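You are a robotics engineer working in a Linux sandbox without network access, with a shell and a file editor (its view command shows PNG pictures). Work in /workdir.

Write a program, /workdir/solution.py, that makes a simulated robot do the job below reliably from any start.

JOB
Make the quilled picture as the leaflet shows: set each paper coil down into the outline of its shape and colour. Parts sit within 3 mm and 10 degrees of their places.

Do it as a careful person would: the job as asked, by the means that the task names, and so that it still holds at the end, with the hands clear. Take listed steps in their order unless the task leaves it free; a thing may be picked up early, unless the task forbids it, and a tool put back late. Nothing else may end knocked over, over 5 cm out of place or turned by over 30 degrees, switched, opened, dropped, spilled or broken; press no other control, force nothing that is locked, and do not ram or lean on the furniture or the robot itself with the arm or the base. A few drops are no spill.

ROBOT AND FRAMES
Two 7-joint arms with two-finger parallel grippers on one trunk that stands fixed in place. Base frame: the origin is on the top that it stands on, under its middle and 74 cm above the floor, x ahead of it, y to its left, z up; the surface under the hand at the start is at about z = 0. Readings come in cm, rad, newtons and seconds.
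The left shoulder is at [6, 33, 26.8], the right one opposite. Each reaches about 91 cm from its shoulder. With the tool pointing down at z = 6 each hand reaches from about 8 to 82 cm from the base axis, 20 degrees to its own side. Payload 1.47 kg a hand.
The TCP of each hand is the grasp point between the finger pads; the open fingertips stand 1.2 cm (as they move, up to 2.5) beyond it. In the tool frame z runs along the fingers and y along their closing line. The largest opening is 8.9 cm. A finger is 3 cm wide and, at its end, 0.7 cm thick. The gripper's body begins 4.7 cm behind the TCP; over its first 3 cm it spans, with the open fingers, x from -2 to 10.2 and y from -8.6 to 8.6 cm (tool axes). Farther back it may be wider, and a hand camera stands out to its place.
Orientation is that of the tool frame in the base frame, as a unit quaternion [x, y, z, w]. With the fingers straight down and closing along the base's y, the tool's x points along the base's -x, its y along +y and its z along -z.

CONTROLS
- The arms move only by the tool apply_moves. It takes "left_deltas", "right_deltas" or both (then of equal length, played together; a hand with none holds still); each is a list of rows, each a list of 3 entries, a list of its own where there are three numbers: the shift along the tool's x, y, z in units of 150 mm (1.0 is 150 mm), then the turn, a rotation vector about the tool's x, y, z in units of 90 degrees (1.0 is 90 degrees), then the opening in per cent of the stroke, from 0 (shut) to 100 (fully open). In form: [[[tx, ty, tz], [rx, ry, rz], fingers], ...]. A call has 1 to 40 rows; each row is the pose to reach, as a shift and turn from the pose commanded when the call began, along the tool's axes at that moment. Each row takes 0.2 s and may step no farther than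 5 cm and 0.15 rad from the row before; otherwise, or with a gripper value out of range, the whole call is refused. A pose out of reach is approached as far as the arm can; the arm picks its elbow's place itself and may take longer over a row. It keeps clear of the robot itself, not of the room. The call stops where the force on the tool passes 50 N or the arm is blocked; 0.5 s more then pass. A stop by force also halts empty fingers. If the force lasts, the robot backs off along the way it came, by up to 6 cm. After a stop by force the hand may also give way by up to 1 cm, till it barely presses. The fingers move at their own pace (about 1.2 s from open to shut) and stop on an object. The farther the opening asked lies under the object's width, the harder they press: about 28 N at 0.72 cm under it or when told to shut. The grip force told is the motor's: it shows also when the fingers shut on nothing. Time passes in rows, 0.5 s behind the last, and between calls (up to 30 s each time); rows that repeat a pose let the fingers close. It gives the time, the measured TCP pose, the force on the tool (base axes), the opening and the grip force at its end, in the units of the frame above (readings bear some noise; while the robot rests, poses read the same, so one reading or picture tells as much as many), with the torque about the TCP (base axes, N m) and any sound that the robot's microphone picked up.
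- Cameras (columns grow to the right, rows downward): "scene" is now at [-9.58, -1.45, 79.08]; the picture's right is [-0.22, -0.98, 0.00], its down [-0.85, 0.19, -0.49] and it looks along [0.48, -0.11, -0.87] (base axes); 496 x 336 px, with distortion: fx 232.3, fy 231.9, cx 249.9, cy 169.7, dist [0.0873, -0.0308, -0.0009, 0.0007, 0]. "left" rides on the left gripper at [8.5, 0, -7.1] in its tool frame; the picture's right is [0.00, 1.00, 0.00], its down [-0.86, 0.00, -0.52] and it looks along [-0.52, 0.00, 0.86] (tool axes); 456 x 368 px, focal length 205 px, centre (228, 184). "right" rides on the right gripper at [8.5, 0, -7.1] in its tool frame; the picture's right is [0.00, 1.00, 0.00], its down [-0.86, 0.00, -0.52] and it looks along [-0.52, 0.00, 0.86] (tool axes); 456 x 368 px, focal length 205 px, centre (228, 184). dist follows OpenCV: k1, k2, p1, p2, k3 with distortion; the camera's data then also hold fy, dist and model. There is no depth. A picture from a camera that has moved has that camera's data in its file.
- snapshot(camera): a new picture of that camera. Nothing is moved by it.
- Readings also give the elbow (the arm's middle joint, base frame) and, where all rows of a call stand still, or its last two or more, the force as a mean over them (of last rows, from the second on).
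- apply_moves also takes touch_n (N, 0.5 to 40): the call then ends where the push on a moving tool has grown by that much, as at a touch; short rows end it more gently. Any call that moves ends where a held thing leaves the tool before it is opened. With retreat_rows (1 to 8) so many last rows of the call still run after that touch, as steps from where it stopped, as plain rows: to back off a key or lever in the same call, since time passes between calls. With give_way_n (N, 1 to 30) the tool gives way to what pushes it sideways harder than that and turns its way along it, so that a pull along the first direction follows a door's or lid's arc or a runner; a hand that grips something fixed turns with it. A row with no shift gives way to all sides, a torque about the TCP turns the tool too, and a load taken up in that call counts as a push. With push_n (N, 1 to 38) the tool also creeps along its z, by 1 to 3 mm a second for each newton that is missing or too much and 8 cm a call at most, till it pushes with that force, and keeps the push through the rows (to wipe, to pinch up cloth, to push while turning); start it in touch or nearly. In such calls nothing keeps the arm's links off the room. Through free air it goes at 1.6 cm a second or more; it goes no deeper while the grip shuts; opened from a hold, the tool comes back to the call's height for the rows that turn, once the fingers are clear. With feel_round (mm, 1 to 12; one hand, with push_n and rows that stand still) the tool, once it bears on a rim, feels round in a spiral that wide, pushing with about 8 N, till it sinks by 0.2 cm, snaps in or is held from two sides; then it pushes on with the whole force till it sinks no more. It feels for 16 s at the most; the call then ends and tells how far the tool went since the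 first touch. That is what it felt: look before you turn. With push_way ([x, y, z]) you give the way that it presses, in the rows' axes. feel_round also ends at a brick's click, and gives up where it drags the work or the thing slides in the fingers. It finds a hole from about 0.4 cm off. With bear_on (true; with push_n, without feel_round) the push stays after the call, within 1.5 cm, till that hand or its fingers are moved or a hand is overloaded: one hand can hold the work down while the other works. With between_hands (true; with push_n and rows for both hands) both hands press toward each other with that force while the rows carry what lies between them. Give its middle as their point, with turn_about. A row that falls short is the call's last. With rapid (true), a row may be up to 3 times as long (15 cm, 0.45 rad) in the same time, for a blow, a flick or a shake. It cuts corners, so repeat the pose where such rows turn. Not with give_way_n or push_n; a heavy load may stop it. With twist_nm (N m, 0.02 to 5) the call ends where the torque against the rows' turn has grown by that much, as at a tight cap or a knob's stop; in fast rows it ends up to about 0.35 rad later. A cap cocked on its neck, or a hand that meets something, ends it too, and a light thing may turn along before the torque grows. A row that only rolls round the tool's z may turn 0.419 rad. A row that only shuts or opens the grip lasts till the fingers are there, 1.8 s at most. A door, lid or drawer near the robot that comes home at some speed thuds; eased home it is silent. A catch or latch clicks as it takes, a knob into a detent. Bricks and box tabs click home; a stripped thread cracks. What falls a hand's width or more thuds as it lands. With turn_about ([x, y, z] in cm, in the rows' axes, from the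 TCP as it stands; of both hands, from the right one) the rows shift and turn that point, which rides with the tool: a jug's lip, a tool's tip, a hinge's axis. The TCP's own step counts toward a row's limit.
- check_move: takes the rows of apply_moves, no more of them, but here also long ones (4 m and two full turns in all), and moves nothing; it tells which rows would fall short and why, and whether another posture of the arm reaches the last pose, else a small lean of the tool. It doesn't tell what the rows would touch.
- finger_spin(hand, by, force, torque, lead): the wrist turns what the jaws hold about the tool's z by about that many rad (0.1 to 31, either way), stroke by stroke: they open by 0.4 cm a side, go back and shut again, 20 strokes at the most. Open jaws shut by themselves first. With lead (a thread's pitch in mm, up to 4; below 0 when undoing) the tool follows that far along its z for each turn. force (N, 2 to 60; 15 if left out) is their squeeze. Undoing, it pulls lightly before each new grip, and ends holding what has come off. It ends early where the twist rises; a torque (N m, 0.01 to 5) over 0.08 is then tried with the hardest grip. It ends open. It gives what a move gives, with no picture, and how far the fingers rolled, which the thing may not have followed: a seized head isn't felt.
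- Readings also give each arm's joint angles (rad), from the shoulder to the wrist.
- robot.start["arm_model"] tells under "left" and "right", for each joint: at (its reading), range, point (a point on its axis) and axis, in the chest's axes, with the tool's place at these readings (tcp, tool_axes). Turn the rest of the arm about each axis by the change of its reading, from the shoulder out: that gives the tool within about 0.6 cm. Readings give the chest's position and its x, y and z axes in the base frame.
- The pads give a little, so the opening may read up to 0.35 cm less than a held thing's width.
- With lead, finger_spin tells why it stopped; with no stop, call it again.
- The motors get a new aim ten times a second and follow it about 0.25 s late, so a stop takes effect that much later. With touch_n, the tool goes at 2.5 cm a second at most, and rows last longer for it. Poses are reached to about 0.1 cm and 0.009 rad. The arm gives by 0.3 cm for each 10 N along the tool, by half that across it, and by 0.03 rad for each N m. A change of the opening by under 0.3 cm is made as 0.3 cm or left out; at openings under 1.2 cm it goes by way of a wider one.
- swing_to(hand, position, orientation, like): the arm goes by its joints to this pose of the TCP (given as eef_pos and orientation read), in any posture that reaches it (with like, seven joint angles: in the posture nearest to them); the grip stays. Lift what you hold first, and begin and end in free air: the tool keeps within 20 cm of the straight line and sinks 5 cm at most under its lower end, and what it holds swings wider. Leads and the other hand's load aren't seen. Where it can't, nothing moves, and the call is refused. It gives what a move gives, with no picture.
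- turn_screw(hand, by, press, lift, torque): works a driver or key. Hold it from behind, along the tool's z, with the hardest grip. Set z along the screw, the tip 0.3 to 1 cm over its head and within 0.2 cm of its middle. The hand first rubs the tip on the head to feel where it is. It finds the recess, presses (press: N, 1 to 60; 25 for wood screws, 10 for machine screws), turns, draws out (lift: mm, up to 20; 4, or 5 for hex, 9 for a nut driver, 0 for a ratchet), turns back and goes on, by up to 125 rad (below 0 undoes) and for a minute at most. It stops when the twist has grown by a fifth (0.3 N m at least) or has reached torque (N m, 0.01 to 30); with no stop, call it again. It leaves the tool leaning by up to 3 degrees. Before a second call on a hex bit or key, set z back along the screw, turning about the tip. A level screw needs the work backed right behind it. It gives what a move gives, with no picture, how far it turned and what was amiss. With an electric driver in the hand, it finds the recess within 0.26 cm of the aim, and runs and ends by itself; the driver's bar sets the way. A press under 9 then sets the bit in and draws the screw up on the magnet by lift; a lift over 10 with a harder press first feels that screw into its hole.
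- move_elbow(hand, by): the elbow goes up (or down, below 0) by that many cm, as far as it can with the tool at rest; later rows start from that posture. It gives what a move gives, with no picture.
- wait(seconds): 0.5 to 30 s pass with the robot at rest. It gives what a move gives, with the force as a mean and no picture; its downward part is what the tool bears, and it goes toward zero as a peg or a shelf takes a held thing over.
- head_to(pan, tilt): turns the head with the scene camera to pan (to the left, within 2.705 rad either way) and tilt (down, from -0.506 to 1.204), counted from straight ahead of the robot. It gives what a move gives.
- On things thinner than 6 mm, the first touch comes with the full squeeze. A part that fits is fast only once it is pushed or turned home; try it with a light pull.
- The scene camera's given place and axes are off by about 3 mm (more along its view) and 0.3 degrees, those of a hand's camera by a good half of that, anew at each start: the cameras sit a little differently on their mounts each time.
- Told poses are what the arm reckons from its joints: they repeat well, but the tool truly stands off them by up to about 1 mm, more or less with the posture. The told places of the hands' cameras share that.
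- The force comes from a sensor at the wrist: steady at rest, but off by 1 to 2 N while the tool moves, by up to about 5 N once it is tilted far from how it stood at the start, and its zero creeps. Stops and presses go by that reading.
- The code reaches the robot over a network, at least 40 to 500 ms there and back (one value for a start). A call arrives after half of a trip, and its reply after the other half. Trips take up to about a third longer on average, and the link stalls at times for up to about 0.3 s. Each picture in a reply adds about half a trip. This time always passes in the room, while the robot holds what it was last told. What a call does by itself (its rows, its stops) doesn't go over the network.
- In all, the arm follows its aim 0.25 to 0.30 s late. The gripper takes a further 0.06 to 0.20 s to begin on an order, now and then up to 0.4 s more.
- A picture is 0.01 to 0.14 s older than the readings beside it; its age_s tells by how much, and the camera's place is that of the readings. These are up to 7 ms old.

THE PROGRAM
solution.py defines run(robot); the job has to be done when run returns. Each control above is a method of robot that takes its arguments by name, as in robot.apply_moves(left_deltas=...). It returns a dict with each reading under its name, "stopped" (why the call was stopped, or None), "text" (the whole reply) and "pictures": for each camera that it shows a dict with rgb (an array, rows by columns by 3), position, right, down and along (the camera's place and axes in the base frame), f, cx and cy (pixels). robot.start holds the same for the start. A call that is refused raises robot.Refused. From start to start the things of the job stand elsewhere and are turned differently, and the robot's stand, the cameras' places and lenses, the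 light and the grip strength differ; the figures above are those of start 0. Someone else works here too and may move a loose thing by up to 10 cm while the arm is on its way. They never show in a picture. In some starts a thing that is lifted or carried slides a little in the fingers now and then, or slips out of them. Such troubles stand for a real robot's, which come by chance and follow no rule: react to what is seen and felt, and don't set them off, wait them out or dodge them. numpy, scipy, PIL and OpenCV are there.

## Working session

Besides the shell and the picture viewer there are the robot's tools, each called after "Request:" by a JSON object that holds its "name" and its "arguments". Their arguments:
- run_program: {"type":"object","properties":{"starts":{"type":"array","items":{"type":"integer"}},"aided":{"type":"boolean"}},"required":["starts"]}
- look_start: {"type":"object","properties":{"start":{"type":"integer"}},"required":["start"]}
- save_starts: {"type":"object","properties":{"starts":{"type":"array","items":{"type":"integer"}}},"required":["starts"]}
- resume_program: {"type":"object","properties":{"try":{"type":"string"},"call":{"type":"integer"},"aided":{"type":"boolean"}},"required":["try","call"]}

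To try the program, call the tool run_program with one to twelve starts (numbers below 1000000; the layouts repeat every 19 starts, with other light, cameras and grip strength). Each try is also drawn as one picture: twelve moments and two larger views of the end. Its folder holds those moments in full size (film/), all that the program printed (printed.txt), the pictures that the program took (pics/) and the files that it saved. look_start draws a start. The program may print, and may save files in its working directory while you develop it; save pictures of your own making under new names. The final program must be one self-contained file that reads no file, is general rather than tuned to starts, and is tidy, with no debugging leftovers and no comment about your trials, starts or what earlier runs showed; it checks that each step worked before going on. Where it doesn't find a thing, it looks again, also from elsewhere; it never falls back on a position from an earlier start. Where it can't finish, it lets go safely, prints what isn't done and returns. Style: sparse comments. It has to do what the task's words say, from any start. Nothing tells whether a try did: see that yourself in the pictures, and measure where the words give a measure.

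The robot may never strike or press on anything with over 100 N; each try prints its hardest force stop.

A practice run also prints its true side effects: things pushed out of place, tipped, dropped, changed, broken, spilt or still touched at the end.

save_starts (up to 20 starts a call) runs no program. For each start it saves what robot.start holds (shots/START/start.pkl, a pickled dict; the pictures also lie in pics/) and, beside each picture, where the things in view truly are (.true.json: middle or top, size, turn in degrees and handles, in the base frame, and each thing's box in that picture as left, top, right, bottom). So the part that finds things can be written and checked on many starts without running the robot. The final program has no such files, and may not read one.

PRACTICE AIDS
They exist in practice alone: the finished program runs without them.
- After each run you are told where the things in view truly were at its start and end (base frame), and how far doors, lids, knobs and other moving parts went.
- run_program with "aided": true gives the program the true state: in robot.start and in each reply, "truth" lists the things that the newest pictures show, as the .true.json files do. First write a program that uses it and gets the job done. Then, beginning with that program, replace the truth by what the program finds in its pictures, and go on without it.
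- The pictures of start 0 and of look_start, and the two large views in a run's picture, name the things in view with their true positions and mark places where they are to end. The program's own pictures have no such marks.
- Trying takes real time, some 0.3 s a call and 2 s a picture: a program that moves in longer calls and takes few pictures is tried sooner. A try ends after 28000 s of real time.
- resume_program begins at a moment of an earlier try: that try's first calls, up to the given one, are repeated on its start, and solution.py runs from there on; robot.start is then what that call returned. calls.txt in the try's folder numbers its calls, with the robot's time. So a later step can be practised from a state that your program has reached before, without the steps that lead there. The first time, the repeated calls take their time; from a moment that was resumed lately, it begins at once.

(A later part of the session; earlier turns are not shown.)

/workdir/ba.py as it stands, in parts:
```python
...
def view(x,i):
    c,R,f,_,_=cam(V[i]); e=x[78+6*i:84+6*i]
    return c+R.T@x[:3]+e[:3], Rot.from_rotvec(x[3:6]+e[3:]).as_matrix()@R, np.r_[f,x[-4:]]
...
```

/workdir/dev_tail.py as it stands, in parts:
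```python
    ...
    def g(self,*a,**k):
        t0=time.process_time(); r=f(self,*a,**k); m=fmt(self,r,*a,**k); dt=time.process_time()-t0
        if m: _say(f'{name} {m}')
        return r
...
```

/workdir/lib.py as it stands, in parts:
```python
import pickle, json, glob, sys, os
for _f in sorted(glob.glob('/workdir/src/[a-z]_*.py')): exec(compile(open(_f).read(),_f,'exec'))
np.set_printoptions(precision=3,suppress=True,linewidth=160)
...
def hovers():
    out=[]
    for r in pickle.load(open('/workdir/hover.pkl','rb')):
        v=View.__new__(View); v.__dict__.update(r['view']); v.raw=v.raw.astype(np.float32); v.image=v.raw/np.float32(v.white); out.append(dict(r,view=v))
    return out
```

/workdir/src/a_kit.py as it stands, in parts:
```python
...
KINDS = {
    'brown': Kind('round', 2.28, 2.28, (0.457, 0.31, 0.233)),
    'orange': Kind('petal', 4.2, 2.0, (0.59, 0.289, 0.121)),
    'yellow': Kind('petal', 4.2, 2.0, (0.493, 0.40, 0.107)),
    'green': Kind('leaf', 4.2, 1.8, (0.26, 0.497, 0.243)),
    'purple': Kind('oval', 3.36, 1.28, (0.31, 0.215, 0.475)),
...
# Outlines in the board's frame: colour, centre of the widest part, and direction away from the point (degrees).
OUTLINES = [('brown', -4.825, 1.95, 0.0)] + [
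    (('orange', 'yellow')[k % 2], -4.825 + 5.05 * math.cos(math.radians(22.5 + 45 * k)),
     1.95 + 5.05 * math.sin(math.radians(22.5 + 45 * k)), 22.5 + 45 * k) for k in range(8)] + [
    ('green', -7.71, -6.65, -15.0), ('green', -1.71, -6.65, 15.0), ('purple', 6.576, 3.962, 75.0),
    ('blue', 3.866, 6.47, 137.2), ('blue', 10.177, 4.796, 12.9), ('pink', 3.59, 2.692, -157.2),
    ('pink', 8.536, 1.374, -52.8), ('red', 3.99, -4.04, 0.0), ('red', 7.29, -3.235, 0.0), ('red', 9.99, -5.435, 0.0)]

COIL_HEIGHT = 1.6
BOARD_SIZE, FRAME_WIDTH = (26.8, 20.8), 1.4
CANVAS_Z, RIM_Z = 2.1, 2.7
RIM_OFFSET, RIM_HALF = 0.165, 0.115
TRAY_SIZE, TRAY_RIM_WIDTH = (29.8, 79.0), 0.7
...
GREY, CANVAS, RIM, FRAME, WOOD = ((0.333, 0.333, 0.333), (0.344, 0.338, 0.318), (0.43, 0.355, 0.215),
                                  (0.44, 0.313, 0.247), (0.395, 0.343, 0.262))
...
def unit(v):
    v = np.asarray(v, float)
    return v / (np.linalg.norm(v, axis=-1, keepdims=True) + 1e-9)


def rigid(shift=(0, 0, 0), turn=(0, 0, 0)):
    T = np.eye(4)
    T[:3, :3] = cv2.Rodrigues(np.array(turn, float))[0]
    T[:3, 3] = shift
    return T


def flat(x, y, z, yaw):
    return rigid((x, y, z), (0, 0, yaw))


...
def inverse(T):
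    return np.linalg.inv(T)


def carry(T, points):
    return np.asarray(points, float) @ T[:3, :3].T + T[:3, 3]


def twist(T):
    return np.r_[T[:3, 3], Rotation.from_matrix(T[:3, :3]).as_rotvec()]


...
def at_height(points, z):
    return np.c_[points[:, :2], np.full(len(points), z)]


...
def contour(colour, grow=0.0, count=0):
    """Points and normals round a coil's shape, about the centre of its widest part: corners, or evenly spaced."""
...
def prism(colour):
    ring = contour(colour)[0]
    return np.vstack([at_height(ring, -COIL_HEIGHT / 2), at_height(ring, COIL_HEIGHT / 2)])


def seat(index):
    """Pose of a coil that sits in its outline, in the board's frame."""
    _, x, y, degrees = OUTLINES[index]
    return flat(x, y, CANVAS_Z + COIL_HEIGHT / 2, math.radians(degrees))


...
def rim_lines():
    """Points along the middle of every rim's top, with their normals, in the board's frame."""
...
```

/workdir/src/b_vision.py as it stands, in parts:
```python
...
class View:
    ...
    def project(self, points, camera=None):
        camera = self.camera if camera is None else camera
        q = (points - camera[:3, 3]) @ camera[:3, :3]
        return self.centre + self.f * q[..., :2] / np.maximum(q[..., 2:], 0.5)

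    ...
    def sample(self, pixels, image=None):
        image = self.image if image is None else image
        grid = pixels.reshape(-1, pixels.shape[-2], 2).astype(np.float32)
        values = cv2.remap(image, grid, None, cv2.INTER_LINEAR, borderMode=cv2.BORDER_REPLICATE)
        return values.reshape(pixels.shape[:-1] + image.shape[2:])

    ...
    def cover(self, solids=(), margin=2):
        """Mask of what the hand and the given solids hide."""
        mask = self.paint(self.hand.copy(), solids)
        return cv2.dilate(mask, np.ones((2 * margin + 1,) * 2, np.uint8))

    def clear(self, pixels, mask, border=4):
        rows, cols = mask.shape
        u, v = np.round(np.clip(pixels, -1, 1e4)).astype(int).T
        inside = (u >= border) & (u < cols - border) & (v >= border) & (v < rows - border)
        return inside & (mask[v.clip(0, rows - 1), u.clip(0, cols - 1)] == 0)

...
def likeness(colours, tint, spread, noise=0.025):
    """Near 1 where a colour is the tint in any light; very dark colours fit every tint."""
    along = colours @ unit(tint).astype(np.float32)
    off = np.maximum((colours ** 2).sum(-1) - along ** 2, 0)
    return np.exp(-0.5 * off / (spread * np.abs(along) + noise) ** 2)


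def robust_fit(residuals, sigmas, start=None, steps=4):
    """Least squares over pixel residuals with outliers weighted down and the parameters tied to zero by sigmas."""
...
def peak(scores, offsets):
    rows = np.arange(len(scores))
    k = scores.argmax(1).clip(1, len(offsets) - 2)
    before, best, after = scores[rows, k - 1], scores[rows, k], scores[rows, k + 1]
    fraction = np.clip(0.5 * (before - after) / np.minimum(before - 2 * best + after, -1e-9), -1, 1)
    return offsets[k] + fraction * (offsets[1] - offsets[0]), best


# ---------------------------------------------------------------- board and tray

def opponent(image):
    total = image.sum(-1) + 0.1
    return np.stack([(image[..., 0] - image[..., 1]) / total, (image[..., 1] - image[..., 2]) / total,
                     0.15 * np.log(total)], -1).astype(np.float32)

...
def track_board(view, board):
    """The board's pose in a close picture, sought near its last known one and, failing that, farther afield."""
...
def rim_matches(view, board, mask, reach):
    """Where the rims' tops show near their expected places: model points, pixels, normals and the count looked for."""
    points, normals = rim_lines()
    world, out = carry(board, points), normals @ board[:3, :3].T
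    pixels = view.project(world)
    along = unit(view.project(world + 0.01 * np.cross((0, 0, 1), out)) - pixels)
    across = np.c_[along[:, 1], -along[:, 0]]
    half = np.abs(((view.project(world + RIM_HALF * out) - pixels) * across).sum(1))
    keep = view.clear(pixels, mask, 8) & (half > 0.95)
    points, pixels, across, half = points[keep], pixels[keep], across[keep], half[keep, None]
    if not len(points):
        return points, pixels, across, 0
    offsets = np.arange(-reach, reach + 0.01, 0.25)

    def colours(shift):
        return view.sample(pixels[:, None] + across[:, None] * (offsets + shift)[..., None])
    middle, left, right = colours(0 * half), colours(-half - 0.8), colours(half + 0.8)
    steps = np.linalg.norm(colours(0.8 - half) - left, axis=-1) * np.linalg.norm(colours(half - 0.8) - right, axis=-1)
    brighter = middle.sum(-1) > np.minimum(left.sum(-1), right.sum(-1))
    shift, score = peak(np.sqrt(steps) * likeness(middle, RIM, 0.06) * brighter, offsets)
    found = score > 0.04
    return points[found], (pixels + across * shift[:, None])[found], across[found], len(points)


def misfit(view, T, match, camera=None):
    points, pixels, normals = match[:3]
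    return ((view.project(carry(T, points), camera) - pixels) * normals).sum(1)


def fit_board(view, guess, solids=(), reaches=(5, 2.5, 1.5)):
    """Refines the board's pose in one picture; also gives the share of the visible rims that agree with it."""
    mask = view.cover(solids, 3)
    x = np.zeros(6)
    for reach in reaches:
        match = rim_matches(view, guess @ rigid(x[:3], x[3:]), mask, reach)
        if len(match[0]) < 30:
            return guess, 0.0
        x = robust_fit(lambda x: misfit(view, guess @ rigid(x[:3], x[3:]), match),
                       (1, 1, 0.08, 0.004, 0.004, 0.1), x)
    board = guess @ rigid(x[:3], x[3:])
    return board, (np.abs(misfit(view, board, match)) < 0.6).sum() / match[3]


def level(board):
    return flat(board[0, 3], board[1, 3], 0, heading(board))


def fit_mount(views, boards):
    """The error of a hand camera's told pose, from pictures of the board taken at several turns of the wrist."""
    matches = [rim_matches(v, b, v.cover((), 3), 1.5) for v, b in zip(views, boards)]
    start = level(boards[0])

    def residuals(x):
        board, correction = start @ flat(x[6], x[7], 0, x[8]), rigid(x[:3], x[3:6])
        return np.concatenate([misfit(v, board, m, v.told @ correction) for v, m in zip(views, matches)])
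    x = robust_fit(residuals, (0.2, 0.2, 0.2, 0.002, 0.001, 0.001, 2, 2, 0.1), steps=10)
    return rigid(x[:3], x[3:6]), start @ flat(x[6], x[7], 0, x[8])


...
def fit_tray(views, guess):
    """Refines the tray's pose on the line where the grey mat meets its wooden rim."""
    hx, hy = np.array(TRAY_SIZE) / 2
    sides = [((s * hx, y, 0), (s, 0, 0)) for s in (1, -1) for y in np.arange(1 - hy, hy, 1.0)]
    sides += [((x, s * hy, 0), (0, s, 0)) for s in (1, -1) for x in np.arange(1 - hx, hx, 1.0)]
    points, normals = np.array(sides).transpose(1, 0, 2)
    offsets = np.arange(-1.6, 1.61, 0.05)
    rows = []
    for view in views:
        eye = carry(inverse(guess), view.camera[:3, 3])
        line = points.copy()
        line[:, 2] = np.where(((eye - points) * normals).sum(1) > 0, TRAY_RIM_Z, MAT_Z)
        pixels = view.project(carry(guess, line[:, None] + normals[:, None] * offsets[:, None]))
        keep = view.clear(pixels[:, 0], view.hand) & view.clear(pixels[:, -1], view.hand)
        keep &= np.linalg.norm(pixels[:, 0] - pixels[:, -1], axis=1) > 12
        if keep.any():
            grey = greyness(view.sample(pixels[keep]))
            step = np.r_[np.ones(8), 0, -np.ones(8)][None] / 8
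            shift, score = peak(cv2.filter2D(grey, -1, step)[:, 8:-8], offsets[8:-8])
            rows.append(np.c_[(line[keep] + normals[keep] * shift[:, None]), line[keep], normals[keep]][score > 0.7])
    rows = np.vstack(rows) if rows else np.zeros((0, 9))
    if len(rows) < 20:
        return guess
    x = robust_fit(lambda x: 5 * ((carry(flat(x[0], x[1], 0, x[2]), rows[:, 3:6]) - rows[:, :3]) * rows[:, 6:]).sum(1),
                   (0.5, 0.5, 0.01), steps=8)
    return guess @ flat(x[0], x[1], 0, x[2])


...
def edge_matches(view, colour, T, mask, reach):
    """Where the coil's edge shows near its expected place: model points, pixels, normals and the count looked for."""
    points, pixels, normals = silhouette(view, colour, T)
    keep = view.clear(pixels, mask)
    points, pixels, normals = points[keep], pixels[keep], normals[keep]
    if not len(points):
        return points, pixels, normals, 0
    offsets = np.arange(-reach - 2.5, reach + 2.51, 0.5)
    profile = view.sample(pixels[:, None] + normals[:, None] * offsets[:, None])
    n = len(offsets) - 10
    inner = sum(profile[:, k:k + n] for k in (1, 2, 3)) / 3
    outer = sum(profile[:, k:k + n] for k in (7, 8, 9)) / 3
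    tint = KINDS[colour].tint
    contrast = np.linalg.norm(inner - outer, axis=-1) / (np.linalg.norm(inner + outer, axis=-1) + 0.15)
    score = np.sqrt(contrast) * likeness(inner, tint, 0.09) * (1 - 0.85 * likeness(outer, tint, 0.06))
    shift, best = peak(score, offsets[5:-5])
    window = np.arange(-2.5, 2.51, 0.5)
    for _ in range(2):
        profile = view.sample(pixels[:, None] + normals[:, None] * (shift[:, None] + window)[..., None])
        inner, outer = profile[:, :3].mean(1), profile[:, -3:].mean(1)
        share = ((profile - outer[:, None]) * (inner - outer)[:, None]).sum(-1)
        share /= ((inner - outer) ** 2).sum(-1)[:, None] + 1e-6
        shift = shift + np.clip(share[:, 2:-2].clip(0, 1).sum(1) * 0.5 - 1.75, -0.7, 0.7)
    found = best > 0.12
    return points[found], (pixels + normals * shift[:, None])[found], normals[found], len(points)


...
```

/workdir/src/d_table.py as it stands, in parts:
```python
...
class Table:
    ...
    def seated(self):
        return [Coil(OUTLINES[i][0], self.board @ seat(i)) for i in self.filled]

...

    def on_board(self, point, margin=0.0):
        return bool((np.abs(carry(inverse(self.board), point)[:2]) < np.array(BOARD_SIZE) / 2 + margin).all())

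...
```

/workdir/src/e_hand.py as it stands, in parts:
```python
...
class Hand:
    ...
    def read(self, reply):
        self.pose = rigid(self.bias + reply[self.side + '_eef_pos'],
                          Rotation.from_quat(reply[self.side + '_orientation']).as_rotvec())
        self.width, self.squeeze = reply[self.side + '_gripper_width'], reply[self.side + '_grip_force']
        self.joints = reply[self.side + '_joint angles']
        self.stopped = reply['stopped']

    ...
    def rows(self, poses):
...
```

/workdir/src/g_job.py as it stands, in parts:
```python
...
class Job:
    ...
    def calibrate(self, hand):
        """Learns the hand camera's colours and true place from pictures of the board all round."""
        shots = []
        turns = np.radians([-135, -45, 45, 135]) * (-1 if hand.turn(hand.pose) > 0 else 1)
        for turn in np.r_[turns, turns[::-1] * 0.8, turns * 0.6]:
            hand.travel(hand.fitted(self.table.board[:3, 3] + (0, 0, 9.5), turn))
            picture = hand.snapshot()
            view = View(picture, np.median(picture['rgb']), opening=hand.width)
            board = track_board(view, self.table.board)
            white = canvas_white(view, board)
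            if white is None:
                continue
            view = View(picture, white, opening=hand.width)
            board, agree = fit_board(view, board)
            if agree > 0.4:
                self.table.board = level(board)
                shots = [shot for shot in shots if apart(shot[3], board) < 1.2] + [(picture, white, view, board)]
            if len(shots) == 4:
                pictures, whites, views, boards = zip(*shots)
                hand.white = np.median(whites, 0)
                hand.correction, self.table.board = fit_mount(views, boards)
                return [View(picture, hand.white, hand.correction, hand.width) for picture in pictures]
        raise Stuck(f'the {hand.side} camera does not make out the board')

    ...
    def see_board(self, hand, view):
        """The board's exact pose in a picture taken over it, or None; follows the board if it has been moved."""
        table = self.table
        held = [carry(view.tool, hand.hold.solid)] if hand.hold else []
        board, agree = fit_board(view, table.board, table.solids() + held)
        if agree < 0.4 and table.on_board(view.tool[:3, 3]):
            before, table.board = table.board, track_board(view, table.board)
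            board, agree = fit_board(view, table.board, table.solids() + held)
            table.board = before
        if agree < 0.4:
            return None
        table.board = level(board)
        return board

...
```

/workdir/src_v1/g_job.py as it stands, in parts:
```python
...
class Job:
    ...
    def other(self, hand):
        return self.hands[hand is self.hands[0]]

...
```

View /workdir/v/a.png

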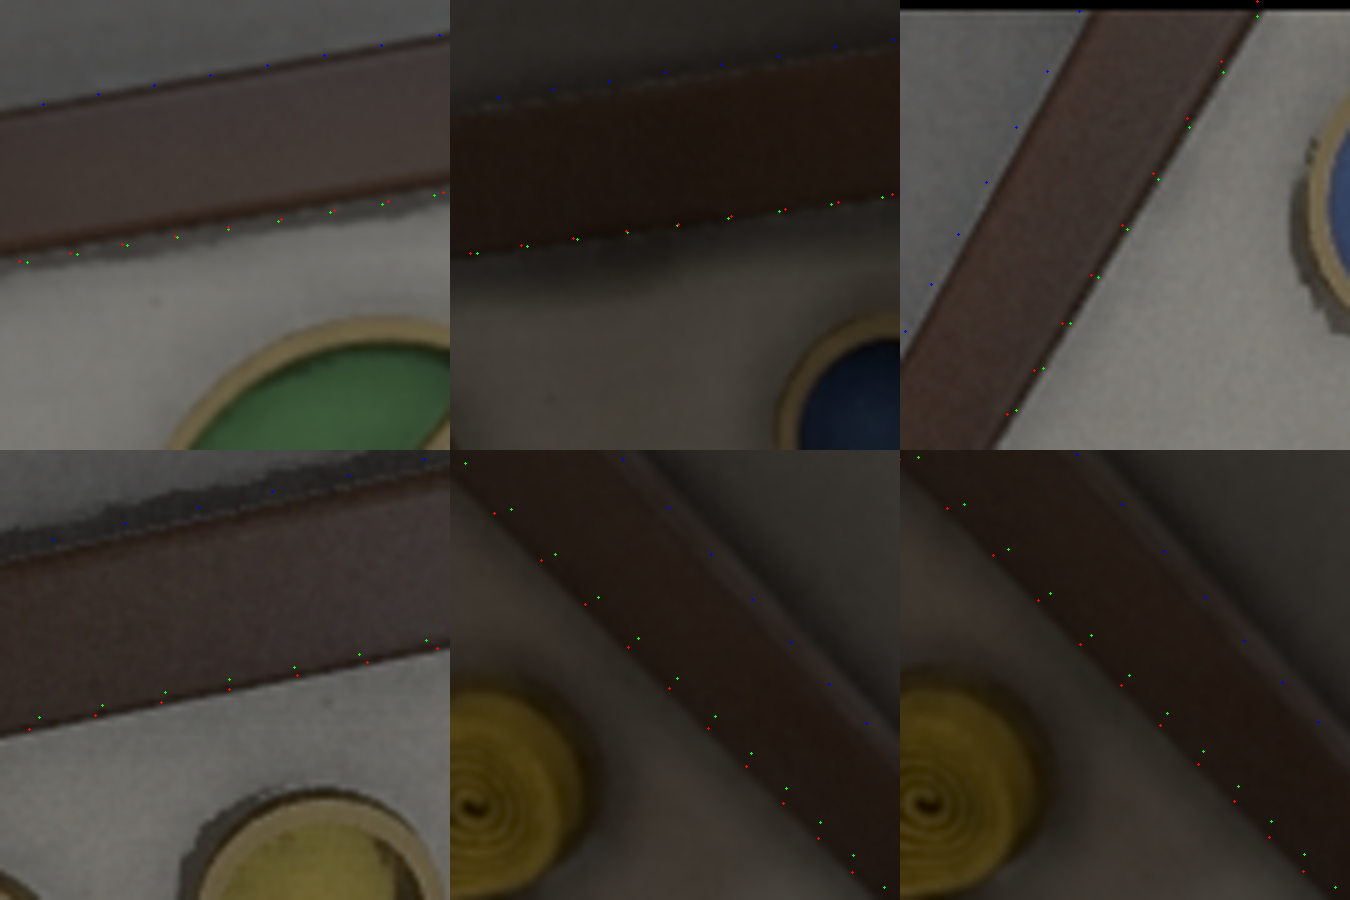

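```bash
cd /workdir && python3 - <<'EOF'
s=open('src/b_vision.py').read()
s=s.replace('''def misfit(view, T, match''','''def step_middle(view, pixels, normals, shift):
    """Refines the shifts to where the colour is half way from one side of an edge to the other."""
    window = np.arange(-2.5, 2.51, 0.5)
    for _ in range(2):
        profile = view.sample(pixels[:, None] + normals[:, None] * (shift[:, None] + window)[..., None])
        inner, outer = profile[:, :3].mean(1), profile[:, -3:].mean(1)
        share = ((profile - outer[:, None]) * (inner - outer)[:, None]).sum(-1)
        share /= ((inner - outer) ** 2).sum(-1)[:, None] + 1e-6
        shift = shift + np.clip(share[:, 2:-2].clip(0, 1).sum(1) * 0.5 - 1.75, -0.7, 0.7)
    return shift


def both_sides(view, pixels, normals, reach):
    """Shifts along the normals, and for each of them the colours just before and just behind."""
    offsets = np.arange(-reach - 2.5, reach + 2.51, 0.5)
    profile = view.sample(pixels[:, None] + normals[:, None] * offsets[:, None])
    n = len(offsets) - 10
    return (offsets[5:-5], *(sum(profile[:, k:k + n] for k in ks) / 3 for ks in ((1, 2, 3), (7, 8, 9))))


def rectangle(size, step):
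    """Points along the sides of a rectangle about the origin, and their outward normals."""
    x, y = np.array(size) / 2
    sides = [((s * x, t, 0), (s, 0, 0)) for s in (1, -1) for t in np.arange(step - y, y - step / 2, step)]
    sides += [((t, s * y, 0), (0, s, 0)) for s in (1, -1) for t in np.arange(step - x, x - step / 2, step)]
    return np.array(sides).transpose(1, 0, 2)


def image_normals(view, T, points, normals):
    """The pixels of points on level edges, and the directions square to those edges in the picture."""
    pixels = view.project(carry(T, points))
    along = unit(view.project(carry(T, points + 0.01 * np.cross((0, 0, 1), normals))) - pixels)
    return pixels, np.c_[-along[:, 1], along[:, 0]]


def frame_matches(view, board, mask, reach):
    """Where the canvas shows to end at the frame: model points, pixels, normals and the count looked for."""
    points, normals = rectangle(np.subtract(BOARD_SIZE, 2 * FRAME_WIDTH), 0.4)
    wall_hidden = ((carry(inverse(board), view.camera[:3, 3]) - points) * normals).sum(1) > 0
    points[:, 2] = np.where(wall_hidden, FRAME_Z, CANVAS_Z)
    pixels, across = image_normals(view, board, points, normals)
    keep = view.clear(pixels, mask, 8)
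    points, pixels, across = points[keep], pixels[keep], across[keep]
    if not len(points):
        return points, pixels, across, 0
    offsets, inner, outer = both_sides(view, pixels, across, reach)
    shift, score = peak(np.log((inner[..., 2] + 0.03) / (outer[..., 2] + 0.03)) * likeness(inner, CANVAS, 0.1), offsets)
    pixels = pixels + across * step_middle(view, pixels, across, shift)[:, None]
    found = score > 0.3
    return points[found], pixels[found], across[found], len(points)


def misfit(view, T, match''')
s=s.replace('''    offsets = np.arange(-reach - 2.5, reach + 2.51, 0.5)
    profile = view.sample(pixels[:, None] + normals[:, None] * offsets[:, None])
    n = len(offsets) - 10
    inner = sum(profile[:, k:k + n] for k in (1, 2, 3)) / 3
    outer = sum(profile[:, k:k + n] for k in (7, 8, 9)) / 3
    tint''','''    offsets, inner, outer = both_sides(view, pixels, normals, reach)
    tint''')
s=s.replace('''    shift, best = peak(score, offsets[5:-5])
    window = np.arange(-2.5, 2.51, 0.5)
    for _ in range(2):
        profile = view.sample(pixels[:, None] + normals[:, None] * (shift[:, None] + window)[..., None])
        inner, outer = profile[:, :3].mean(1), profile[:, -3:].mean(1)
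        share = ((profile - outer[:, None]) * (inner - outer)[:, None]).sum(-1)
        share /= ((inner - outer) ** 2).sum(-1)[:, None] + 1e-6
        shift = shift + np.clip(share[:, 2:-2].clip(0, 1).sum(1) * 0.5 - 1.75, -0.7, 0.7)
    found = best > 0.12
    return points[found], (pixels + normals * shift[:, None])[found], normals[found], len(points)''','''    shift, best = peak(score, offsets)
    pixels = pixels + normals * step_middle(view, pixels, normals, shift)[:, None]
    found = best > 0.12
    return points[found], pixels[found], normals[found], len(points)''')
s=s.replace('''    hx, hy = np.array(TRAY_SIZE) / 2
    sides = [((s * hx, y, 0), (s, 0, 0)) for s in (1, -1) for y in np.arange(1 - hy, hy, 1.0)]
    sides += [((x, s * hy, 0), (0, s, 0)) for s in (1, -1) for x in np.arange(1 - hx, hx, 1.0)]
    points, normals = np.array(sides).transpose(1, 0, 2)
''','''    points, normals = rectangle(TRAY_SIZE, 1.0)
''')
open('/tmp/b_vision_new.py','w').write(s)
EOF
cp src/b_vision.py /tmp/b_vision_011.py; mkdir -p src_011 && cp src/*.py src_011/; cp /tmp/b_vision_new.py src/b_vision.py; sed -i 's/^CANVAS_Z, RIM_Z = 2.1, 2.7/CANVAS_Z, RIM_Z, FRAME_Z = 2.1, 2.7, 2.6/' src/a_kit.py
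sed -i "s#^for _f in sorted(glob.glob('/workdir/src/\[a-z\]_\*.py'))#for _f in sorted(glob.glob('/workdir/'+os.environ.get('SRC','src')+'/[a-z]_*.py'))#" lib.py; head -3 lib.py
cat > t35.py <<'EOF'
from lib import *
H=hovers(); rows=[]
for r in H:
    v=r['view']; b,a=r['fit']
    solids=[carry(b@seat(i),prism(OUTLINES[i][0])) for i in r['filled']]+r['loose']+([carry(v.tool@r['hold'][1],prism(r['hold'][0]))] if r['hold'] else [])
    mask=v.cover(solids,3); m=rim_matches(v,b,mask,1.5)
    if len(m[0])<250 or a<0.6: continue
    f=frame_matches(v,b,mask,3)
    if not len(f[0]): continue
    res=misfit(v,b,f); eye=carry(inverse(b),v.camera[:3,3]); P=f[0]
    n=np.where(np.abs(P[:,:1])>11.95,np.c_[np.sign(P[:,0]),0*P[:,0],0*P[:,0]],np.c_[0*P[:,0],np.sign(P[:,1]),0*P[:,0]])
    gain=((v.project(carry(b,P+0.1*n))-v.project(carry(b,P)))*f[2]).sum(1)*10
    slope=((eye-P)*n).sum(1)/(eye[2]-2.4)
    rows.append(np.c_[slope,-res/gain*10,gain,np.abs(P[:,0])>11.95,np.full(len(P),len(P)/f[3])])
R=np.vstack(rows); print(len(rows),'gain sign',np.mean(R[:,2]>0),'found',R[:,4].mean())
for a,b in zip(np.arange(-2,1,.15),np.arange(-1.85,1.2,.15)):
    k=(R[:,0]>a)&(R[:,0]<=b)
    if k.sum()>20: print(f'slope {a:.2f} n {k.sum()} out mm median {np.median(R[k,1]):.2f} iqr {np.subtract(*np.percentile(R[k,1],[75,25])):.2f} px/cm {np.median(R[k,2]):.1f}', [round(np.median(R[k&(R[:,3]==q),1]),2) if (k&(R[:,3]==q)).any() else None for q in (0,1)])
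EOF
python3 t35.py
```

```text
import pickle, json, glob, sys, os
for _f in sorted(glob.glob('/workdir/'+os.environ.get('SRC','src')+'/[a-z]_*.py')): exec(compile(open(_f).read(),_f,'exec'))
np.set_printoptions(precision=3,suppress=True,linewidth=160)
91 gain sign 1.0 found 0.9930503675936769
slope -2.00 n 85 out mm median 1.99 iqr 1.51 px/cm 5.9 [np.float64(2.86), np.float64(1.92)]
slope -1.85 n 38 out mm median 1.21 iqr 0.49 px/cm 8.6 [None, np.float64(1.21)]
slope -1.70 n 177 out mm median 2.39 iqr 1.72 px/cm 6.2 [np.float64(3.62), np.float64(2.18)]
slope -1.55 n 628 out mm median 1.58 iqr 1.09 px/cm 5.7 [np.float64(1.63), np.float64(1.54)]
slope -1.40 n 234 out mm median 2.09 iqr 1.51 px/cm 6.7 [np.float64(2.09), None]
slope -1.25 n 611 out mm median 1.41 iqr 0.96 px/cm 6.8 [np.float64(1.44), np.float64(0.63)]
slope -1.10 n 602 out mm median 0.97 iqr 0.81 px/cm 10.8 [np.float64(0.8), np.float64(1.01)]
slope -0.95 n 1650 out mm median 0.66 iqr 0.59 px/cm 11.1 [np.float64(-0.12), np.float64(0.7)]
slope -0.80 n 1924 out mm median 0.44 iqr 1.06 px/cm 12.4 [np.float64(0.39), np.float64(0.48)]
slope -0.65 n 1422 out mm median -0.09 iqr 0.86 px/cm 13.8 [np.float64(-0.16), np.float64(0.12)]
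slope -0.50 n 614 out mm median -0.14 iqr 0.80 px/cm 16.8 [np.float64(-0.56), np.float64(0.18)]
slope -0.35 n 340 out mm median 0.04 iqr 0.96 px/cm 25.2 [np.float64(0.68), np.float64(-0.01)]
slope -0.20 n 527 out mm median -0.15 iqr 0.86 px/cm 18.1 [np.float64(-0.23), np.float64(0.28)]
slope -0.05 n 1282 out mm median -0.25 iqr 0.82 px/cm 19.9 [np.float64(-0.29), np.float64(0.2)]
slope 0.10 n 184 out mm median -0.46 iqr 0.17 px/cm 22.3 [np.float64(-0.46), None]
```

```bash
cd /workdir && cat > t35.py <<'EOF'
from lib import *
H=hovers(); rows=[]
for ii,r in enumerate(H):
    v=r['view']; b,a=r['fit']
    solids=[carry(b@seat(i),prism(OUTLINES[i][0])) for i in r['filled']]+r['loose']+([carry(v.tool@r['hold'][1],prism(r['hold'][0]))] if r['hold'] else [])
    mask=v.cover(solids,3); m=rim_matches(v,b,mask,1.5)
    if len(m[0])<250 or a<0.6: continue
    f=frame_matches(v,b,mask,3)
    if not len(f[0]): continue
    res=misfit(v,b,f); eye=carry(inverse(b),v.camera[:3,3]); P=f[0]
    n=np.where(np.abs(P[:,:1])>11.95,np.c_[np.sign(P[:,0]),0*P[:,0],0*P[:,0]],np.c_[0*P[:,0],np.sign(P[:,1]),0*P[:,0]])
    gain=((v.project(carry(b,P+0.1*n))-v.project(carry(b,P)))*f[2]).sum(1)*10
    slope=((eye-P)*n).sum(1)/(eye[2]-2.4)
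    side=(n[:,0]<0)*1+(n[:,1]>0)*2+(n[:,1]<0)*3
    rows.append(np.c_[slope,-res,gain,side,np.full(len(P),ii),(P[:,:2]*n[:,1::-1]).sum(1)])
R=np.vstack(rows)
from scipy.optimize import least_squares
def model(x,R): return (x[R[:,3].astype(int)]+x[4]*np.minimum(R[:,0],0)+x[5]*np.maximum(R[:,0],0))*R[:,2]+x[6]
s=least_squares(lambda x:model(x,R)-R[:,1],np.zeros(7),loss='soft_l1',f_scale=.3); print(s.x,'mad px',np.median(np.abs(model(s.x,R)-R[:,1])),np.median(np.abs(R[:,1])))
for q in range(4):
    k=R[:,3]==q; print(q,k.sum(),[f'{a:.1f}:{np.median(R[kk,1]):.2f}' for a in np.arange(-1.8,.5,.3) if (kk:=k&(R[:,0]>a)&(R[:,0]<a+.3)).sum()>20])
EOF
python3 t35.py
```

```text
[-0.059 -0.051 -0.122 -0.016 -0.004  0.117  1.331] mad px 0.32915878166707324 0.8773454469832531
0 1752 ['-1.8:0.95', '-1.5:0.92', '-1.2:0.91', '-0.9:0.61', '-0.6:0.26', '-0.3:-0.30']
1 2175 ['-1.5:1.22', '-1.2:0.95', '-0.9:0.86', '-0.6:0.25', '-0.3:0.43', '0.0:0.39']
2 3298 ['-1.5:0.54', '-1.2:0.40', '-0.9:-0.36', '-0.6:-0.79', '-0.3:-0.69', '0.0:-1.01']
3 3123 ['-1.8:2.10', '-1.5:1.60', '-1.2:1.27', '-0.9:1.21', '-0.6:1.20', '-0.3:0.99', '0.0:0.14']
```

```bash
cd /workdir && cat > t36.py <<'EOF'
from lib import *
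H=hovers(); out={}
own=np.concatenate([[i]*int(8+8*KINDS[o[0]].length) for i,o in enumerate(OUTLINES)]); P0,N0=rim_lines()
def upper(c,T,z0): ring=contour(c)[0]; return carry(T,np.vstack([at_height(ring,z0),at_height(ring,0.8)]))
def fit(v,guess,fn,sig=(1, 1, 0.08, 0.004, 0.004, 0.1)):
    x=np.zeros(6)
    for reach in (5,2.5,1.5):
        m=fn(guess@rigid(x[:3],x[3:]),reach)
        if len(m[0])<30: return None,0,0
        x=robust_fit(lambda x: misfit(v,guess@rigid(x[:3],x[3:]),m),sig,x)
    b=guess@rigid(x[:3],x[3:]); return b,(np.abs(misfit(v,b,m))<.6).sum()/m[3],len(m[0])
import lib
seen=set()
for ii,r in enumerate(H):
    v=r['view']; b,a=r['fit']
    if not r['hold'] or v.tool[2,3]>8.5 or len(r['filled'])<5: continue
    held=[carry(v.tool@r['hold'][1],prism(r['hold'][0]))]
    solids=[carry(b@seat(i),prism(OUTLINES[i][0])) for i in r['filled']]+r['loose']+held
    m0=rim_matches(v,b,v.cover(solids,3),1.5)
    if len(m0[0])<130 or a<.6: continue
    spot=carry(inverse(b),(v.tool@r['hold'][1])[:3,3]); spot[2]=2.9
    k=np.isin(own,list(r['filled']))
    for name,z0,margin in (('up0',-.2,0),('up1',-.2,1)):
        mask=np.maximum(v.cover(r['loose']+held,3),v.cover([upper(OUTLINES[i][0],b@seat(i),z0) for i in r['filled']],margin))
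        lib.rim_lines=lambda:(P0[k],N0[k])
        f,ag,n=fit(v,r['guess'],lambda B,reach: rim_matches(v,B,mask,reach))
        lib.rim_lines=lambda:(P0,N0)
        if f is not None: d=(carry(f,spot)-carry(b,spot))@v.tool[:3,:3]; out.setdefault(name,[]).append(np.r_[d*10,ag,n])
    def coils(B,reach):
        ms=[]
        for i in r['filled']:
            others=[s for q,s in zip(list(r['filled'])+[None]*99,solids) if q!=i]+[np.vstack([at_height(rg:=carry(B@seat(i),contour(OUTLINES[i][0],.3)[0]),2.1),at_height(rg,2.7)])]
            p,px,n,c=edge_matches(v,OUTLINES[i][0],B@seat(i),v.cover(others,1),reach); ms.append((carry(seat(i),p),px,n,c))
        return [np.vstack([m[q] for m in ms]) for q in range(3)]+[sum(m[3] for m in ms)]
    f,ag,n=fit(v,r['guess'],coils)
    if f is not None: d=(carry(f,spot)-carry(b,spot))@v.tool[:3,:3]; out.setdefault('coils',[]).append(np.r_[d*10,ag,n])
    d=(carry(r['guess'],spot)-carry(b,spot))@v.tool[:3,:3]; out.setdefault('prior',[]).append(np.r_[d*10,0,0])
    f,ag,n=fit(v,r['guess'],lambda B,reach: frame_matches(v,B,v.cover(solids,3),reach))
    if f is not None: d=(carry(f,spot)-carry(b,spot))@v.tool[:3,:3]; out.setdefault('frame',[]).append(np.r_[d*10,ag,n])
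for k,d in out.items(): d=np.array(d); print(k,len(d),'median',np.median(d,0),'std',d.std(0),'p90',np.percentile(np.abs(d),90,axis=0)[:3])
EOF
python3 t36.py
```

```text
coils 27 median [  0.254   0.188  -0.619   0.755 153.   ] std [ 0.412  0.411  0.389  0.079 66.119] p90 [0.641 0.59  1.125]
prior 32 median [-0.069  0.09  -0.043  0.     0.   ] std [0.611 0.725 0.31  0.    0.   ] p90 [0.614 1.573 0.433]
frame 32 median [-0.034 -0.113 -0.492  0.938 81.5  ] std [ 0.57   0.555  0.494  0.077 22.426] p90 [1.039 0.825 1.296]
up0 25 median [  0.127   0.061   0.182   0.487 100.   ] std [ 0.238  0.364  0.46   0.151 31.667] p90 [0.522 0.658 0.661]
up1 23 median [ 0.083  0.25   0.264  0.51  89.   ] std [ 0.233  0.446  0.426  0.172 24.792] p90 [0.436 0.789 0.67 ]
```

```bash
cd /workdir && cat > t37.py <<'EOF'
from lib import *
H=hovers()
own=np.concatenate([[i]*int(8+8*KINDS[o[0]].length) for i,o in enumerate(OUTLINES)]); P0,N0=rim_lines()
data=[]; last=None
for r in H:
    v=r['view']; b,a=r['fit']
    if a<.55 or (last is not None and np.abs(last-v.tool).max()<.5): continue
    last=v.tool
    solids=[carry(b@seat(i),prism(OUTLINES[i][0])) for i in r['filled']]+r['loose']+([carry(v.tool@r['hold'][1],prism(r['hold'][0]))] if r['hold'] else [])
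    mask=v.cover(solids,3); m=rim_matches(v,b,mask,1.5); f=frame_matches(v,b,mask,3)
    if len(m[0])<100: continue
    idx=np.array([np.argmin(np.abs(P0-p).sum(1)) for p in m[0]])
    data.append((v,b,m,idx,f))
print(len(data))
G=57+4+3+2
def res(d,x,g):
    v,b,m,idx,f=d; B=b@rigid(x[:3],x[3:]); o=own[idx]; c=np.array([q[1:3] for q in OUTLINES])[o]; e=g[:57].reshape(19,3)[o]
    P=m[0]+g[64]*N0[idx]; rel=P[:,:2]-c; P[:,:2]+=e[:,:2]+e[:,2:]*np.c_[-rel[:,1],rel[:,0]]
    r1=misfit(v,B,(P,)+m[1:])
    P=f[0].copy(); n=np.where(np.abs(P[:,:1])>11.95,np.c_[np.sign(P[:,0]),0*P[:,0],0*P[:,0]],np.c_[0*P[:,0],np.sign(P[:,1]),0*P[:,0]])
    side=(n[:,0]<0)*1+(n[:,1]>0)*2+(n[:,1]<0)*3; P+=n*g[57+side][:,None]; P[:,2]+=np.where(P[:,2]>2.3,g[62],g[61])
    return np.r_[r1,misfit(v,B,(P,)+f[1:])+g[63]]
X=np.zeros((len(data),6)); g=np.zeros(G); sx=np.array((1,1,.08,.004,.004,.1)); sg=np.r_[np.tile((.02,.02,.01),19),[.3]*4,.3,.3,2,.05,1]
for it in range(4):
    A=np.diag(sg**-2); B=g/sg**2; keep=[]; rs=[]
    for d,x in zip(data,X):
        r=res(d,x,g); Jx=np.stack([(res(d,x+1e-4*e,g)-r)/1e-4 for e in np.eye(6)],1); Jg=np.stack([(res(d,x,g+1e-4*e)-r)/1e-4 for e in np.eye(G)],1)
        w=1/(1+(r/.45)**2); Hx=np.linalg.inv(Jx.T@(Jx*w[:,None])+np.diag(sx**-2)); C=Jg.T@(Jx*w[:,None]); bx=Jx.T@(w*r)+x/sx**2
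        A+=Jg.T@(Jg*w[:,None])-C@Hx@C.T; B+=Jg.T@(w*r)-C@Hx@bx; keep.append((Hx,C,bx)); rs.append((r[:len(d[3])],r[len(d[3]):]))
    dg=-np.linalg.solve(A,B); g+=dg
    for x,(Hx,C,bx) in zip(X,keep): x-=Hx@(bx+C.T@dg)
    print(it,[np.median(np.abs(np.concatenate([q[k] for q in rs]))).round(3) for k in (0,1)])
print((g[:57].reshape(19,3)*(10,10,57.3)).round(2).T); print('frame',g[57:61],'z',g[61:63],'px',g[63],'rim offset',g[64])
T=np.array([twist(inverse(level(d[1]@rigid(x[:3],x[3:])))@d[1]@rigid(x[:3],x[3:])) for d,x in zip(data,X)]); print('z,tilt mean',T.mean(0)*10,'std',T.std(0)*10)
EOF
time python3 t37.py
```

```text
144
0 [np.float64(0.261), np.float64(0.848)]
1 [np.float64(0.257), np.float64(0.31)]
2 [np.float64(0.259), np.float64(0.21)]
3 [np.float64(0.26), np.float64(0.18)]
[[ 0.06  0.12  0.07 -0.   -0.06 -0.05  0.    0.07  0.13 -0.07 -0.07  0.02  0.13 -0.15  0.09 -0.16 -0.09 -0.03  0.03]
 [ 0.08  0.08  0.14  0.13  0.12  0.02 -0.03 -0.01  0.08 -0.01 -0.   -0.09 -0.13 -0.14  0.04  0.08 -0.09 -0.13 -0.13]
 [ 0.   -0.03 -0.01  0.08  0.03 -0.03 -0.07  0.01  0.06 -0.05  0.07  0.04  0.14  0.02 -0.06 -0.12  0.01  0.01  0.  ]]
frame [-0.062 -0.037 -0.113 -0.013] z [-0.004  0.019] px 1.3764473104774984 rim offset 0.0032068864835782715
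z,tilt mean [-0.     0.    -0.181  0.011  0.011 -0.   ] std [0.    0.    1.113 0.025 0.03  0.   ]
real	0m9.258s
user	0m14.324s
sys	0m1.224s
```

```bash
cd /workdir && python3 - <<'EOF'
s=open('src/a_kit.py').read()
a=s.index("OUTLINES = ["); b=s.index("COIL_HEIGHT = 1.6")
s=s[:a]+"""OUTLINES = [('brown', -4.8, 2.0, 0.0)] + [
    (('orange', 'yellow')[k % 2], -4.8 + 5.05 * math.cos(math.radians(22.5 + 45 * k)),
     2.0 + 5.05 * math.sin(math.radians(22.5 + 45 * k)), 22.5 + 45 * k) for k in range(8)] + [
    ('green', -7.7, -6.6, -15.0), ('green', -1.7, -6.6, 15.0), ('purple', 6.6, 4.0, 75.0),
    ('blue', 3.907, 6.507, 137.2), ('blue', 10.186, 4.825, 12.8), ('pink', 3.628, 2.747, -157.2),
    ('pink', 8.548, 1.429, -52.8), ('red', 4.0, -4.0, 0.0), ('red', 7.3, -3.2, 0.0), ('red', 10.0, -5.4, 0.0)]

"""+s[b:]
s=s.replace("BOARD_SIZE, FRAME_WIDTH = (26.8, 20.8), 1.4","BOARD_SIZE, FRAME_WIDTH = (26.8, 20.8), 1.455")
s=s.replace("CANVAS_Z, RIM_Z, FRAME_Z = 2.1, 2.7, 2.6","CANVAS_Z, RIM_Z, FRAME_Z = 2.1, 2.7, 2.62")
open('src/a_kit.py','w').write(s)
s=open('src/b_vision.py').read()
s=s.replace('''    world, out = carry(board, points), normals @ board[:3, :3].T
    pixels = view.project(world)
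    along = unit(view.project(world + 0.01 * np.cross((0, 0, 1), out)) - pixels)
    across = np.c_[along[:, 1], -along[:, 0]]
    half = np.abs(((view.project(world + RIM_HALF * out) - pixels) * across).sum(1))
''','''    pixels, across = image_normals(view, board, points, normals)
    half = np.abs(((view.project(carry(board, points + RIM_HALF * normals)) - pixels) * across).sum(1))
''')
s=s.replace('''    pixels = pixels + across * step_middle(view, pixels, across, shift)[:, None]
    found = score > 0.3''','''    pixels = pixels + across * (step_middle(view, pixels, across, shift)[:, None] - CANVAS_GLARE)
    found = score > 0.3''')
s=s.replace('''    pixels, across = image_normals(view, board, points, normals)
    keep = view.clear(pixels, mask, 8)
    points, pixels, across = points[keep], pixels[keep], across[keep]''','''    pixels, across = image_normals(view, board, points, normals)
    pixels = pixels + CANVAS_GLARE * across
    keep = view.clear(pixels - 3 * across, mask, 8) & view.clear(pixels + 3 * across, mask, 8)
    points, pixels, across = points[keep], pixels[keep], across[keep]''')
a=s.index("def fit_board("); b=s.index("def level(")
s=s[:a]+'''def board_matches(view, board, mask, reach):
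    rims, frame = rim_matches(view, board, mask, reach), frame_matches(view, board, mask, reach)
    return [np.vstack(pair) for pair in zip(rims[:3], frame[:3])], rims, frame


def fit_board(view, guess, mask):
    """Refines the board's pose in one picture; gives None unless both its rims and its frame agree with that."""
    x = np.zeros(6)
    for reach in (5, 2.5, 1.5):
        match, *parts = board_matches(view, guess @ rigid(x[:3], x[3:]), mask, reach)
        if len(match[0]) < 40:
            return None
        x = robust_fit(lambda x: misfit(view, guess @ rigid(x[:3], x[3:]), match), (1, 1, 0.08, 0.003, 0.003, 0.1), x)
    board = guess @ rigid(x[:3], x[3:])
    agreeing = [(np.abs(misfit(view, board, part)) < 0.6).sum() for part in parts]
    return board if all(count + 4 >= 0.33 * part[3] for count, part in zip(agreeing, parts)) else None


'''+s[b:]
s=s.replace("matches = [rim_matches(v, b, v.cover((), 3), 1.5) for v, b in zip(views, boards)]","matches = [board_matches(v, b, v.cover((), 3), 1.5)[0] for v, b in zip(views, boards)]")
s=s.replace("""# ---------------------------------------------------------------- board and tray

""","""# ---------------------------------------------------------------- board and tray

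CANVAS_GLARE = 1.35  # pixels by which the bright canvas shows beyond its edge


""")
open('src/b_vision.py','w').write(s)
s=open('src/d_table.py').read()
s=s.replace('''    def on_board(self''','''    def screen(self, view, held):
        """Mask of what hides the board's rims and frame."""
        ends = [(carry(coil.pose, contour(coil.colour)[0]), coil.pose[2, 3] + COIL_HEIGHT / 2) for coil in self.seated()]
        tops = [np.vstack([at_height(ring, RIM_Z), at_height(ring, z)]) for ring, z in ends]
        return np.maximum(view.cover([coil.solid for coil in self.coils] + held, 3), view.cover(tops, 1))

    def on_board(self''')
open('src/d_table.py','w').write(s)
s=open('src/g_job.py').read()
s=s.replace('''            board, agree = fit_board(view, board)
            if agree > 0.4:''','''            board = fit_board(view, board, view.cover((), 3))
            if board is not None:''')
s=s.replace('''        board, agree = fit_board(view, table.board, table.solids() + held)
        if agree < 0.4 and table.on_board(view.tool[:3, 3]):
            before, table.board = table.board, track_board(view, table.board)
            board, agree = fit_board(view, table.board, table.solids() + held)
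            table.board = before
        if agree < 0.4:
            return None
        table.board = level(board)
        return board''','''        board = fit_board(view, table.board, table.screen(view, held))
        if board is None and table.on_board(view.tool[:3, 3]):
            before, table.board = table.board, track_board(view, table.board)
            board = fit_board(view, table.board, table.screen(view, held))
            table.board = before
        if board is not None:
            table.board = level(board)
        return board''')
open('src/g_job.py','w').write(s)
EOF
cat > t38.py <<'EOF'
from lib import *
H=hovers(); D=[]; S=rigid((-.02,-.05,0)); prev=None; fails=0; false=[0,0]; rng=np.random.default_rng(0)
for r in H:
    v=r['view']; b,a=r['fit']; g=r['guess']@S
    T=Table(g,None); T.filled=r['filled']; held=r['loose']+([carry(v.tool@r['hold'][1],prism(r['hold'][0]))] if r['hold'] else [])
    mask=T.screen(v,held); n=fit_board(v,g,mask)
    if n is None: print('FAIL',r['run'],r['k'],a,len(r['filled'])); continue
    m,rims,fr=board_matches(v,n,mask,1.5); ag=[(np.abs(misfit(v,n,p))<.6).sum()/max(1,p[3]) for p in (rims,fr)]
    if r['hold'] and v.tool[2,3]<8.5:
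        spot=carry(inverse(n),(v.tool@r['hold'][1])[:3,3]); spot[2]=2.9; spot[:2]=spot[:2]
        d=(carry(n,spot)-carry(b@S,spot))@v.tool[:3,:3]*10; pair=np.full(3,np.nan)
        if prev is not None and prev[0]==r['k']-3: pair=(carry(n,spot)-carry(prev[1],spot))@v.tool[:3,:3]*10
        prev=(r['k'],n)
        D.append(np.r_[d if a>0 else d*np.nan,pair,ag,rims[3],fr[3],len(r['filled']),np.median(misfit(v,n,fr)),int(r['run'].split('start')[1])])
        for dist in (0.8,3):
            ang=rng.uniform(0,7); T.board=g@flat(dist*np.cos(ang),dist*np.sin(ang),0,rng.normal()*.03*dist); f=fit_board(v,T.board,T.screen(v,held))
            if f is not None and np.linalg.norm((carry(f,spot)-carry(n,spot))[:2])>.08: false[dist>1]+=1
D=np.array(D); print(len(D),'false accepts',false)
for lo,hi in ((0,5),(5,11),(11,15),(15,19)):
    k=(D[:,10]>=lo)&(D[:,10]<hi); print(lo,k.sum(),'vs old med',np.nanmedian(D[k,:3],0).round(2),'sd',np.nanstd(D[k,:3],0).round(2),'bottom-hover',np.nanmedian(D[k,3:6],0).round(2),np.nanstd(D[k,3:6],0).round(2),'min agree',D[k,6:8].min(0).round(2),'min n',D[k,8:10].min(0))
print([(s,np.median(D[D[:,12]==s,11]).round(2)) for s in set(D[:,12])])
EOF
python3 t38.py
```

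```text
321 false accepts [13, 0]
0 53 vs old med [-0.07 -0.01  0.12] sd [0.11 0.08 0.26] bottom-hover [ 0.24 -0.   -0.15] [0.16 0.13 0.17] min agree [0.46 0.58] min n [52. 50.]
5 73 vs old med [ 0.01  0.06 -0.02] sd [0.25 0.28 0.28] bottom-hover [ 0.22 -0.02 -0.19] [0.26 0.18 0.27] min agree [0.4  0.33] min n [30. 29.]
11 141 vs old med [ 0.17 -0.03 -0.22] sd [0.13 0.25 0.33] bottom-hover [ 0.12  0.1  -0.27] [0.15 0.2  0.15] min agree [0.32 0.44] min n [44. 49.]
15 54 vs old med [0.06 0.17 0.09] sd [0.1  0.09 0.1 ] bottom-hover [ 0.11  0.13 -0.27] [0.13 0.09 0.12] min agree [0.35 0.86] min n [99. 32.]
[(np.float64(0.0), np.float64(-0.03)), (np.float64(4.0), np.float64(-0.01)), (np.float64(6.0), np.float64(0.04)), (np.float64(12.0), np.float64(0.01)), (np.float64(16.0), np.float64(0.03))]
```

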